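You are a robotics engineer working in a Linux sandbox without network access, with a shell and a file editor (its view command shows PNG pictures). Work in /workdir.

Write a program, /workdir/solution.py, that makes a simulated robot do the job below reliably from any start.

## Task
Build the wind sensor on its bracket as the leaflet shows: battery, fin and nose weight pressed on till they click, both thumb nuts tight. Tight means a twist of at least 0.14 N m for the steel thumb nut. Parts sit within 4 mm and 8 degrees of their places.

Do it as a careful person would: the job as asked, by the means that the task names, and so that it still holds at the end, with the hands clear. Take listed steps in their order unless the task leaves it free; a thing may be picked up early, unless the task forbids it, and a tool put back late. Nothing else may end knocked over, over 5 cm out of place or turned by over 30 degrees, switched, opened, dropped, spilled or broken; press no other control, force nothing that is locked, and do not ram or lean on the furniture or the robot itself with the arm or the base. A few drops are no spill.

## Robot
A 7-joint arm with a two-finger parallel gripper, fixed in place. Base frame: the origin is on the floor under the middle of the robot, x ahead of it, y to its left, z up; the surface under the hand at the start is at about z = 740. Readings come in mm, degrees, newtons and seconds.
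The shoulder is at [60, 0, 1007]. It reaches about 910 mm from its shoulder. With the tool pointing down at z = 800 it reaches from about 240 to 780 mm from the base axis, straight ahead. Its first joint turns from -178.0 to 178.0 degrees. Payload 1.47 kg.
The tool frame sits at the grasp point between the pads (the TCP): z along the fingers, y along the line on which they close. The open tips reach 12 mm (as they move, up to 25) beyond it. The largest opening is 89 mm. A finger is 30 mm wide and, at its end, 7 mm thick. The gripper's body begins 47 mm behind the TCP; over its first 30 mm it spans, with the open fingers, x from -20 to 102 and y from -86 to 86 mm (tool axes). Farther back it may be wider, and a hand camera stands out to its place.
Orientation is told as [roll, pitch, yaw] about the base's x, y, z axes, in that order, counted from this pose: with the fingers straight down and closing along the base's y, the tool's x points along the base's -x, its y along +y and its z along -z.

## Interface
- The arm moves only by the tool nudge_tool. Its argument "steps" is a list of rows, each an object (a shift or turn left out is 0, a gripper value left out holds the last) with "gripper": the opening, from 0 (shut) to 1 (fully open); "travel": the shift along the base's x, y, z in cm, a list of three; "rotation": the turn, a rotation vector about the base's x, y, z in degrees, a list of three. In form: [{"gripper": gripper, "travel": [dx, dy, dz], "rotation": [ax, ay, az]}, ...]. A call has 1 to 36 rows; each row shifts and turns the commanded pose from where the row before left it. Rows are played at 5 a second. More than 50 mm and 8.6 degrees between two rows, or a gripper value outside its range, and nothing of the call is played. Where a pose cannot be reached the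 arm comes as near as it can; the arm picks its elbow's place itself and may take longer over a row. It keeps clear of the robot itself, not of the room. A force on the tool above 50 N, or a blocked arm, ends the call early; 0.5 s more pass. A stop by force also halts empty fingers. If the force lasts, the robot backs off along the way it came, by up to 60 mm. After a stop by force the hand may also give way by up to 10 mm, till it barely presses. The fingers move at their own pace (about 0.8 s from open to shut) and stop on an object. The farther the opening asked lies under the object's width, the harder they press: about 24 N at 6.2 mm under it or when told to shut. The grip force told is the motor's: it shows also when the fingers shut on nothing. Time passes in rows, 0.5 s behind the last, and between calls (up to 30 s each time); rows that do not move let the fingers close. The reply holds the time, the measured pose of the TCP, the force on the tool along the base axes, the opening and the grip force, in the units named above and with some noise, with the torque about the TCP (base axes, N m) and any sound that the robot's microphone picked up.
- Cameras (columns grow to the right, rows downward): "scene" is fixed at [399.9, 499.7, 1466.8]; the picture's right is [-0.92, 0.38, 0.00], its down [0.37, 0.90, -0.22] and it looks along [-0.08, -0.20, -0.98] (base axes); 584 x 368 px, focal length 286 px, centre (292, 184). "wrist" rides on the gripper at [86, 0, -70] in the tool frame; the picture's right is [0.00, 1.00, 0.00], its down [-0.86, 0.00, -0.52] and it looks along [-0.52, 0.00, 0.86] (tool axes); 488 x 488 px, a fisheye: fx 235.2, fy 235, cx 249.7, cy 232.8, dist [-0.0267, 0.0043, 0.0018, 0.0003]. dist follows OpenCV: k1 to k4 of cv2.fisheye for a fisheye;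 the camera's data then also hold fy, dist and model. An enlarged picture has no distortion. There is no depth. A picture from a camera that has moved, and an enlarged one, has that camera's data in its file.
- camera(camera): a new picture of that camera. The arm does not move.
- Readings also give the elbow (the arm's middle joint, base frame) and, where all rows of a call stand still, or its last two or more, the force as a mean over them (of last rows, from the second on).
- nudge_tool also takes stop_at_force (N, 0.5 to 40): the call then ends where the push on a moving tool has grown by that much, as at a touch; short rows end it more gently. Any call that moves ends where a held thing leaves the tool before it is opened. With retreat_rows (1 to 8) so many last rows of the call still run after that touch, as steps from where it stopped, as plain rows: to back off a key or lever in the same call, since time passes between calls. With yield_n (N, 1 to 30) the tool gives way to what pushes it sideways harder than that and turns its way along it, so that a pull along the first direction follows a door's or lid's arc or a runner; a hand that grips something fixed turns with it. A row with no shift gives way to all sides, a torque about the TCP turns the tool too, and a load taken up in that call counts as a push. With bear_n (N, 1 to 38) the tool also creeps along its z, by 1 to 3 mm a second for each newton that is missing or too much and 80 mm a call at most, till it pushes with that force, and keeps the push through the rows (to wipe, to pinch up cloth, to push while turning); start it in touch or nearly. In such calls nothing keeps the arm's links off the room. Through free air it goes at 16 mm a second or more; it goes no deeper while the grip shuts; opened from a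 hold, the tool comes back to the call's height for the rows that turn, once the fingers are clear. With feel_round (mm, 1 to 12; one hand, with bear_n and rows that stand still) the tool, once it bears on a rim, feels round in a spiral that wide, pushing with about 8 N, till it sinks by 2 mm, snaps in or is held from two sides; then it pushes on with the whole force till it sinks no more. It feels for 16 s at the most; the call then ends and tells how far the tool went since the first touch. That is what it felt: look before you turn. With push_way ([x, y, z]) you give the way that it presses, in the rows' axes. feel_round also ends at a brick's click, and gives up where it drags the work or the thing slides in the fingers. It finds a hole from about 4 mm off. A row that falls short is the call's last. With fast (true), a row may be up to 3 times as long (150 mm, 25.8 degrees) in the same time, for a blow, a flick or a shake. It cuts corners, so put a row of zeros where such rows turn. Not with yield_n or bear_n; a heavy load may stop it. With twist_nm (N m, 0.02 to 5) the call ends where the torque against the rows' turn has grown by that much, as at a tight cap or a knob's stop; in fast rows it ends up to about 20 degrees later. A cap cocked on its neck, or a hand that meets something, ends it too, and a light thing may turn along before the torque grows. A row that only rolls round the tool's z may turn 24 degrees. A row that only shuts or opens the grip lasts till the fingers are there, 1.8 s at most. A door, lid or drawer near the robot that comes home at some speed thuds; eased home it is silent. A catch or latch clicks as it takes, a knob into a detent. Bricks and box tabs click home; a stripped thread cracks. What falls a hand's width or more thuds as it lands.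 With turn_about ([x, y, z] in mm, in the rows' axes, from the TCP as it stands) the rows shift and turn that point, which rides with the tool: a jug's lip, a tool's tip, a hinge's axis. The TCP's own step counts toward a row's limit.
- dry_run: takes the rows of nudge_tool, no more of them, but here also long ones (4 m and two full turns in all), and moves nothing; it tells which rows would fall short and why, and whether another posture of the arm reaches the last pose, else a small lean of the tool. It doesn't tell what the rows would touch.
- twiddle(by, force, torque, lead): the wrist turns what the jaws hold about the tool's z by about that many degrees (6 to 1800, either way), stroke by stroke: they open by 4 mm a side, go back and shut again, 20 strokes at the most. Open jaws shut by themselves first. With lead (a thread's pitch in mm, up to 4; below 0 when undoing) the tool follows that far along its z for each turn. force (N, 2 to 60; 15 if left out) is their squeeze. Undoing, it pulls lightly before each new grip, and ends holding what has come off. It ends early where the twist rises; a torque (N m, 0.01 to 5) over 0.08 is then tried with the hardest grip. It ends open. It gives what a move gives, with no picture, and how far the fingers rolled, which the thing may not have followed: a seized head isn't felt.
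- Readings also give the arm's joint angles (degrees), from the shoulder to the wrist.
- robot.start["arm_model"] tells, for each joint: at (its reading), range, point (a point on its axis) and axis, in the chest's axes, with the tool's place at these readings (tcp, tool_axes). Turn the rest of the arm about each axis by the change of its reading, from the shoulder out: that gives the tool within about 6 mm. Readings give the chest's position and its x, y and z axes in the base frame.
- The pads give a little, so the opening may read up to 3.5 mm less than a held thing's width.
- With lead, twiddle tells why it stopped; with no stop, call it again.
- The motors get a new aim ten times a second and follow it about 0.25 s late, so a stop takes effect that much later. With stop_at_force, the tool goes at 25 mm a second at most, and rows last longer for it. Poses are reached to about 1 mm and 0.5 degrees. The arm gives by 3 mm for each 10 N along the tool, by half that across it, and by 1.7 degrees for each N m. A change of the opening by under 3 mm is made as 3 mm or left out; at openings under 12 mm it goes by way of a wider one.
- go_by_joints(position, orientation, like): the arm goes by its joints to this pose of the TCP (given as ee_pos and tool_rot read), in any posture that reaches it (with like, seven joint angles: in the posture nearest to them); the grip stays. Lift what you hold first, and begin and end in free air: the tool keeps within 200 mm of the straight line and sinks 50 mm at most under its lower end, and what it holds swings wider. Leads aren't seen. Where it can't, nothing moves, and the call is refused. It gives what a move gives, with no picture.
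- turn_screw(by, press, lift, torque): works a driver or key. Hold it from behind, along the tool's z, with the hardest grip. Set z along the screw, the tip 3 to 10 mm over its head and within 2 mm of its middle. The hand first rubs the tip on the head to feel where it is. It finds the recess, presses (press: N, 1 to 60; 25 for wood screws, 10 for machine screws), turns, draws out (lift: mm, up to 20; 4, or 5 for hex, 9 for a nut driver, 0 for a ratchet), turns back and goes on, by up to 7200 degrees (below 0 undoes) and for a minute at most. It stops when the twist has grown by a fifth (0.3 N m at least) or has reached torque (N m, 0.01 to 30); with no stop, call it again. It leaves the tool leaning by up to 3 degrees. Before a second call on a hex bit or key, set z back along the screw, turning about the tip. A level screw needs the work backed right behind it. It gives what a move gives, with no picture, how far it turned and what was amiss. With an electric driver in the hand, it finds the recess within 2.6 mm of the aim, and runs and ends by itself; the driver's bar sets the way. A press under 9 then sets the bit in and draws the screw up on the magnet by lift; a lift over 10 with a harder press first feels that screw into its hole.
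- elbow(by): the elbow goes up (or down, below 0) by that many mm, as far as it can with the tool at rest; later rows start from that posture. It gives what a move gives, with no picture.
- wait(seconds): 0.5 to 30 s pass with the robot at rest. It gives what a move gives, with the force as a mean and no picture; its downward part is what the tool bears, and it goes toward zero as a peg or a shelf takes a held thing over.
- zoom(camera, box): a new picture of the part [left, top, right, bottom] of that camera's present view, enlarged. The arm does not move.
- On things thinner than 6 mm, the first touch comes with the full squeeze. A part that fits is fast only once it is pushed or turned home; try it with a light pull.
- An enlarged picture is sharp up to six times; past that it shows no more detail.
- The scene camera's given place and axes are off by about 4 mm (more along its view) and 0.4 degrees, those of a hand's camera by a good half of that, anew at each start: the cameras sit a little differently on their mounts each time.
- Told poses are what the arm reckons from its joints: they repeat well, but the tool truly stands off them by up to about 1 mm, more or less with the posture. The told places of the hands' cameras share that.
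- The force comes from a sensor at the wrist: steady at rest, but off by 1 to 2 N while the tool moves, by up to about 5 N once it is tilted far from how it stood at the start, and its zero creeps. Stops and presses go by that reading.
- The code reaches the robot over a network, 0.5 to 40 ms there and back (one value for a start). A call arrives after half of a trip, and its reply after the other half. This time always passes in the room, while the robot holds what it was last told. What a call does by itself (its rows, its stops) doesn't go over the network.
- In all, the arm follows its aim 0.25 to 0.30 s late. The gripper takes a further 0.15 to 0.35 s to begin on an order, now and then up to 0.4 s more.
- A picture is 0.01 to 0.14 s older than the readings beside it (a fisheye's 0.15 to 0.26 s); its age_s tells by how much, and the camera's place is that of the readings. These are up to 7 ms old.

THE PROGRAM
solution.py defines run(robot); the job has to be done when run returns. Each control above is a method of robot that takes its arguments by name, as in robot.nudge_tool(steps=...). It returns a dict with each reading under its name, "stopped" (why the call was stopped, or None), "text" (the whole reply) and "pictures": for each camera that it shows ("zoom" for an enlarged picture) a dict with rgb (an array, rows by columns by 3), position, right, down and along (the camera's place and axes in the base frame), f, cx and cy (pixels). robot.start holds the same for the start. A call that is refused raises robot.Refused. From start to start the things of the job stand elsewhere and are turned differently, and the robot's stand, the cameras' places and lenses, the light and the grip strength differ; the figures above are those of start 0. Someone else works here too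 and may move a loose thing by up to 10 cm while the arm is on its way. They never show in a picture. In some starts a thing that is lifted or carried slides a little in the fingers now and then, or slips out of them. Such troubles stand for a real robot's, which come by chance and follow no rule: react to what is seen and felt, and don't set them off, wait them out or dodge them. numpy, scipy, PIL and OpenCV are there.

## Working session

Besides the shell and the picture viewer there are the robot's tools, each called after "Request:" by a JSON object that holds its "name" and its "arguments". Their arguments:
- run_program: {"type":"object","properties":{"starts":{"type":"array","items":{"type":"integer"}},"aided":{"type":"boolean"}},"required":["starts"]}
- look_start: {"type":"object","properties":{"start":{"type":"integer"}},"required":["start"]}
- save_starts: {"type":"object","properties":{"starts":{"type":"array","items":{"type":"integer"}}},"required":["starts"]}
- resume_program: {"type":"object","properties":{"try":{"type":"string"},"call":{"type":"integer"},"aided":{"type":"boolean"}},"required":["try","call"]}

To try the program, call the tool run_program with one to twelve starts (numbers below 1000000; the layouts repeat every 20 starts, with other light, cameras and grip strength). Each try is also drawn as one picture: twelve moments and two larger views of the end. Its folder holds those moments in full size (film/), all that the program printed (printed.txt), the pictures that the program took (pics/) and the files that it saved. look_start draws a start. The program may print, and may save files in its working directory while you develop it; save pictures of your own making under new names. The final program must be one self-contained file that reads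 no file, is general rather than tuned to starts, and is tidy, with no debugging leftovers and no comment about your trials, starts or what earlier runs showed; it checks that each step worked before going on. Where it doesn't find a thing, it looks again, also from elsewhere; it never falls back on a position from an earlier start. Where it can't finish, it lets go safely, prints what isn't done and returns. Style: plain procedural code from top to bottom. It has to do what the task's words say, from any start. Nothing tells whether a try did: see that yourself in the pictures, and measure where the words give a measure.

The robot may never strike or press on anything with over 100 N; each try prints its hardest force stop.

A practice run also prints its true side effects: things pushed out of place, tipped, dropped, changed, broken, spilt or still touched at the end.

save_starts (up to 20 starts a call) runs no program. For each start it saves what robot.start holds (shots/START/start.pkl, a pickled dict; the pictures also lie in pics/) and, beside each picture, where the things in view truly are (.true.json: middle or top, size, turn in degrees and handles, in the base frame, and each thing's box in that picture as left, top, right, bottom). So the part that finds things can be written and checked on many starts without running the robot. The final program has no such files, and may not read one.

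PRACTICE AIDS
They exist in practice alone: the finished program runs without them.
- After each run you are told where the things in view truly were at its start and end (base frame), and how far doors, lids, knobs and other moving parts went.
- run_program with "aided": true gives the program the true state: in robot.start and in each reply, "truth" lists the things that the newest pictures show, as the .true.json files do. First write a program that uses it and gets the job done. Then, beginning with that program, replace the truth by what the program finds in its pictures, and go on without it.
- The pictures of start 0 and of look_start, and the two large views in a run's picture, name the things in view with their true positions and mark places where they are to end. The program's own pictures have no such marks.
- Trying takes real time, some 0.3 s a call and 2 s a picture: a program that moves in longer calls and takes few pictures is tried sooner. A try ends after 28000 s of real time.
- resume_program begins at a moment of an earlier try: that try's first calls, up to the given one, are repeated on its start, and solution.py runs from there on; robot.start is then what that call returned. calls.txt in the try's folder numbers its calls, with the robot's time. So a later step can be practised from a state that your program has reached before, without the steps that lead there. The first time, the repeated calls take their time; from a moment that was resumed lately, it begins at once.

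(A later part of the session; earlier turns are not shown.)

View /workdir/pics/ends.png

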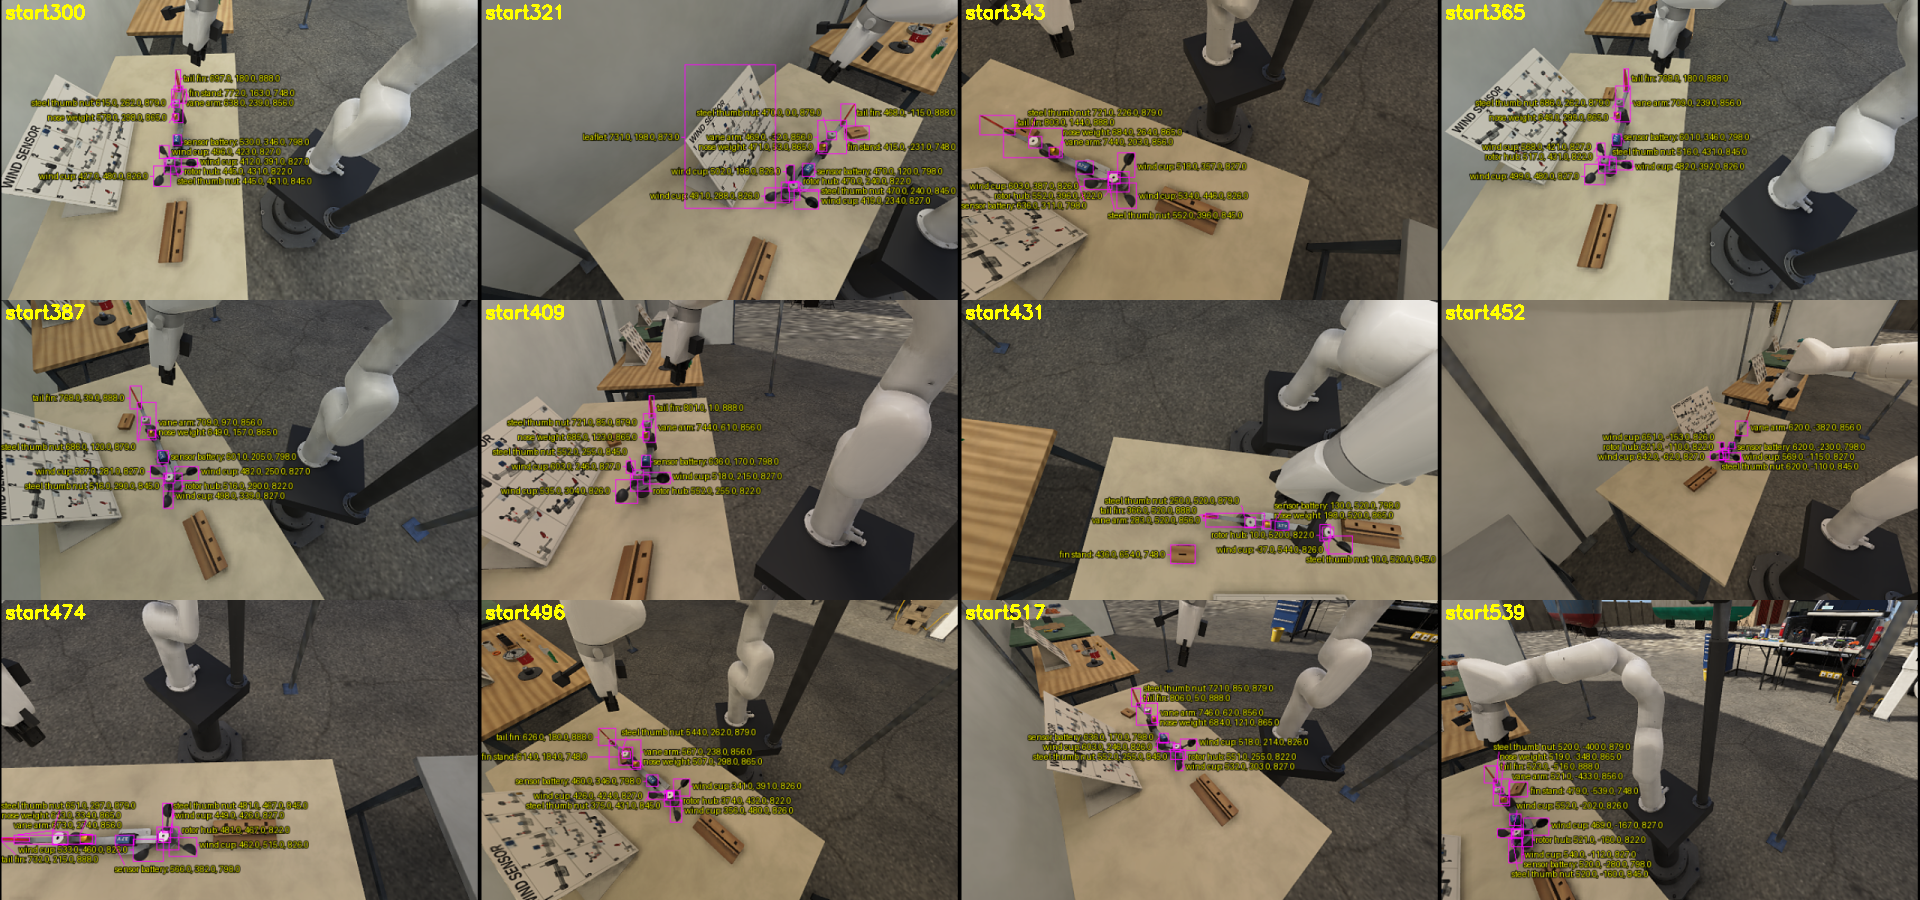

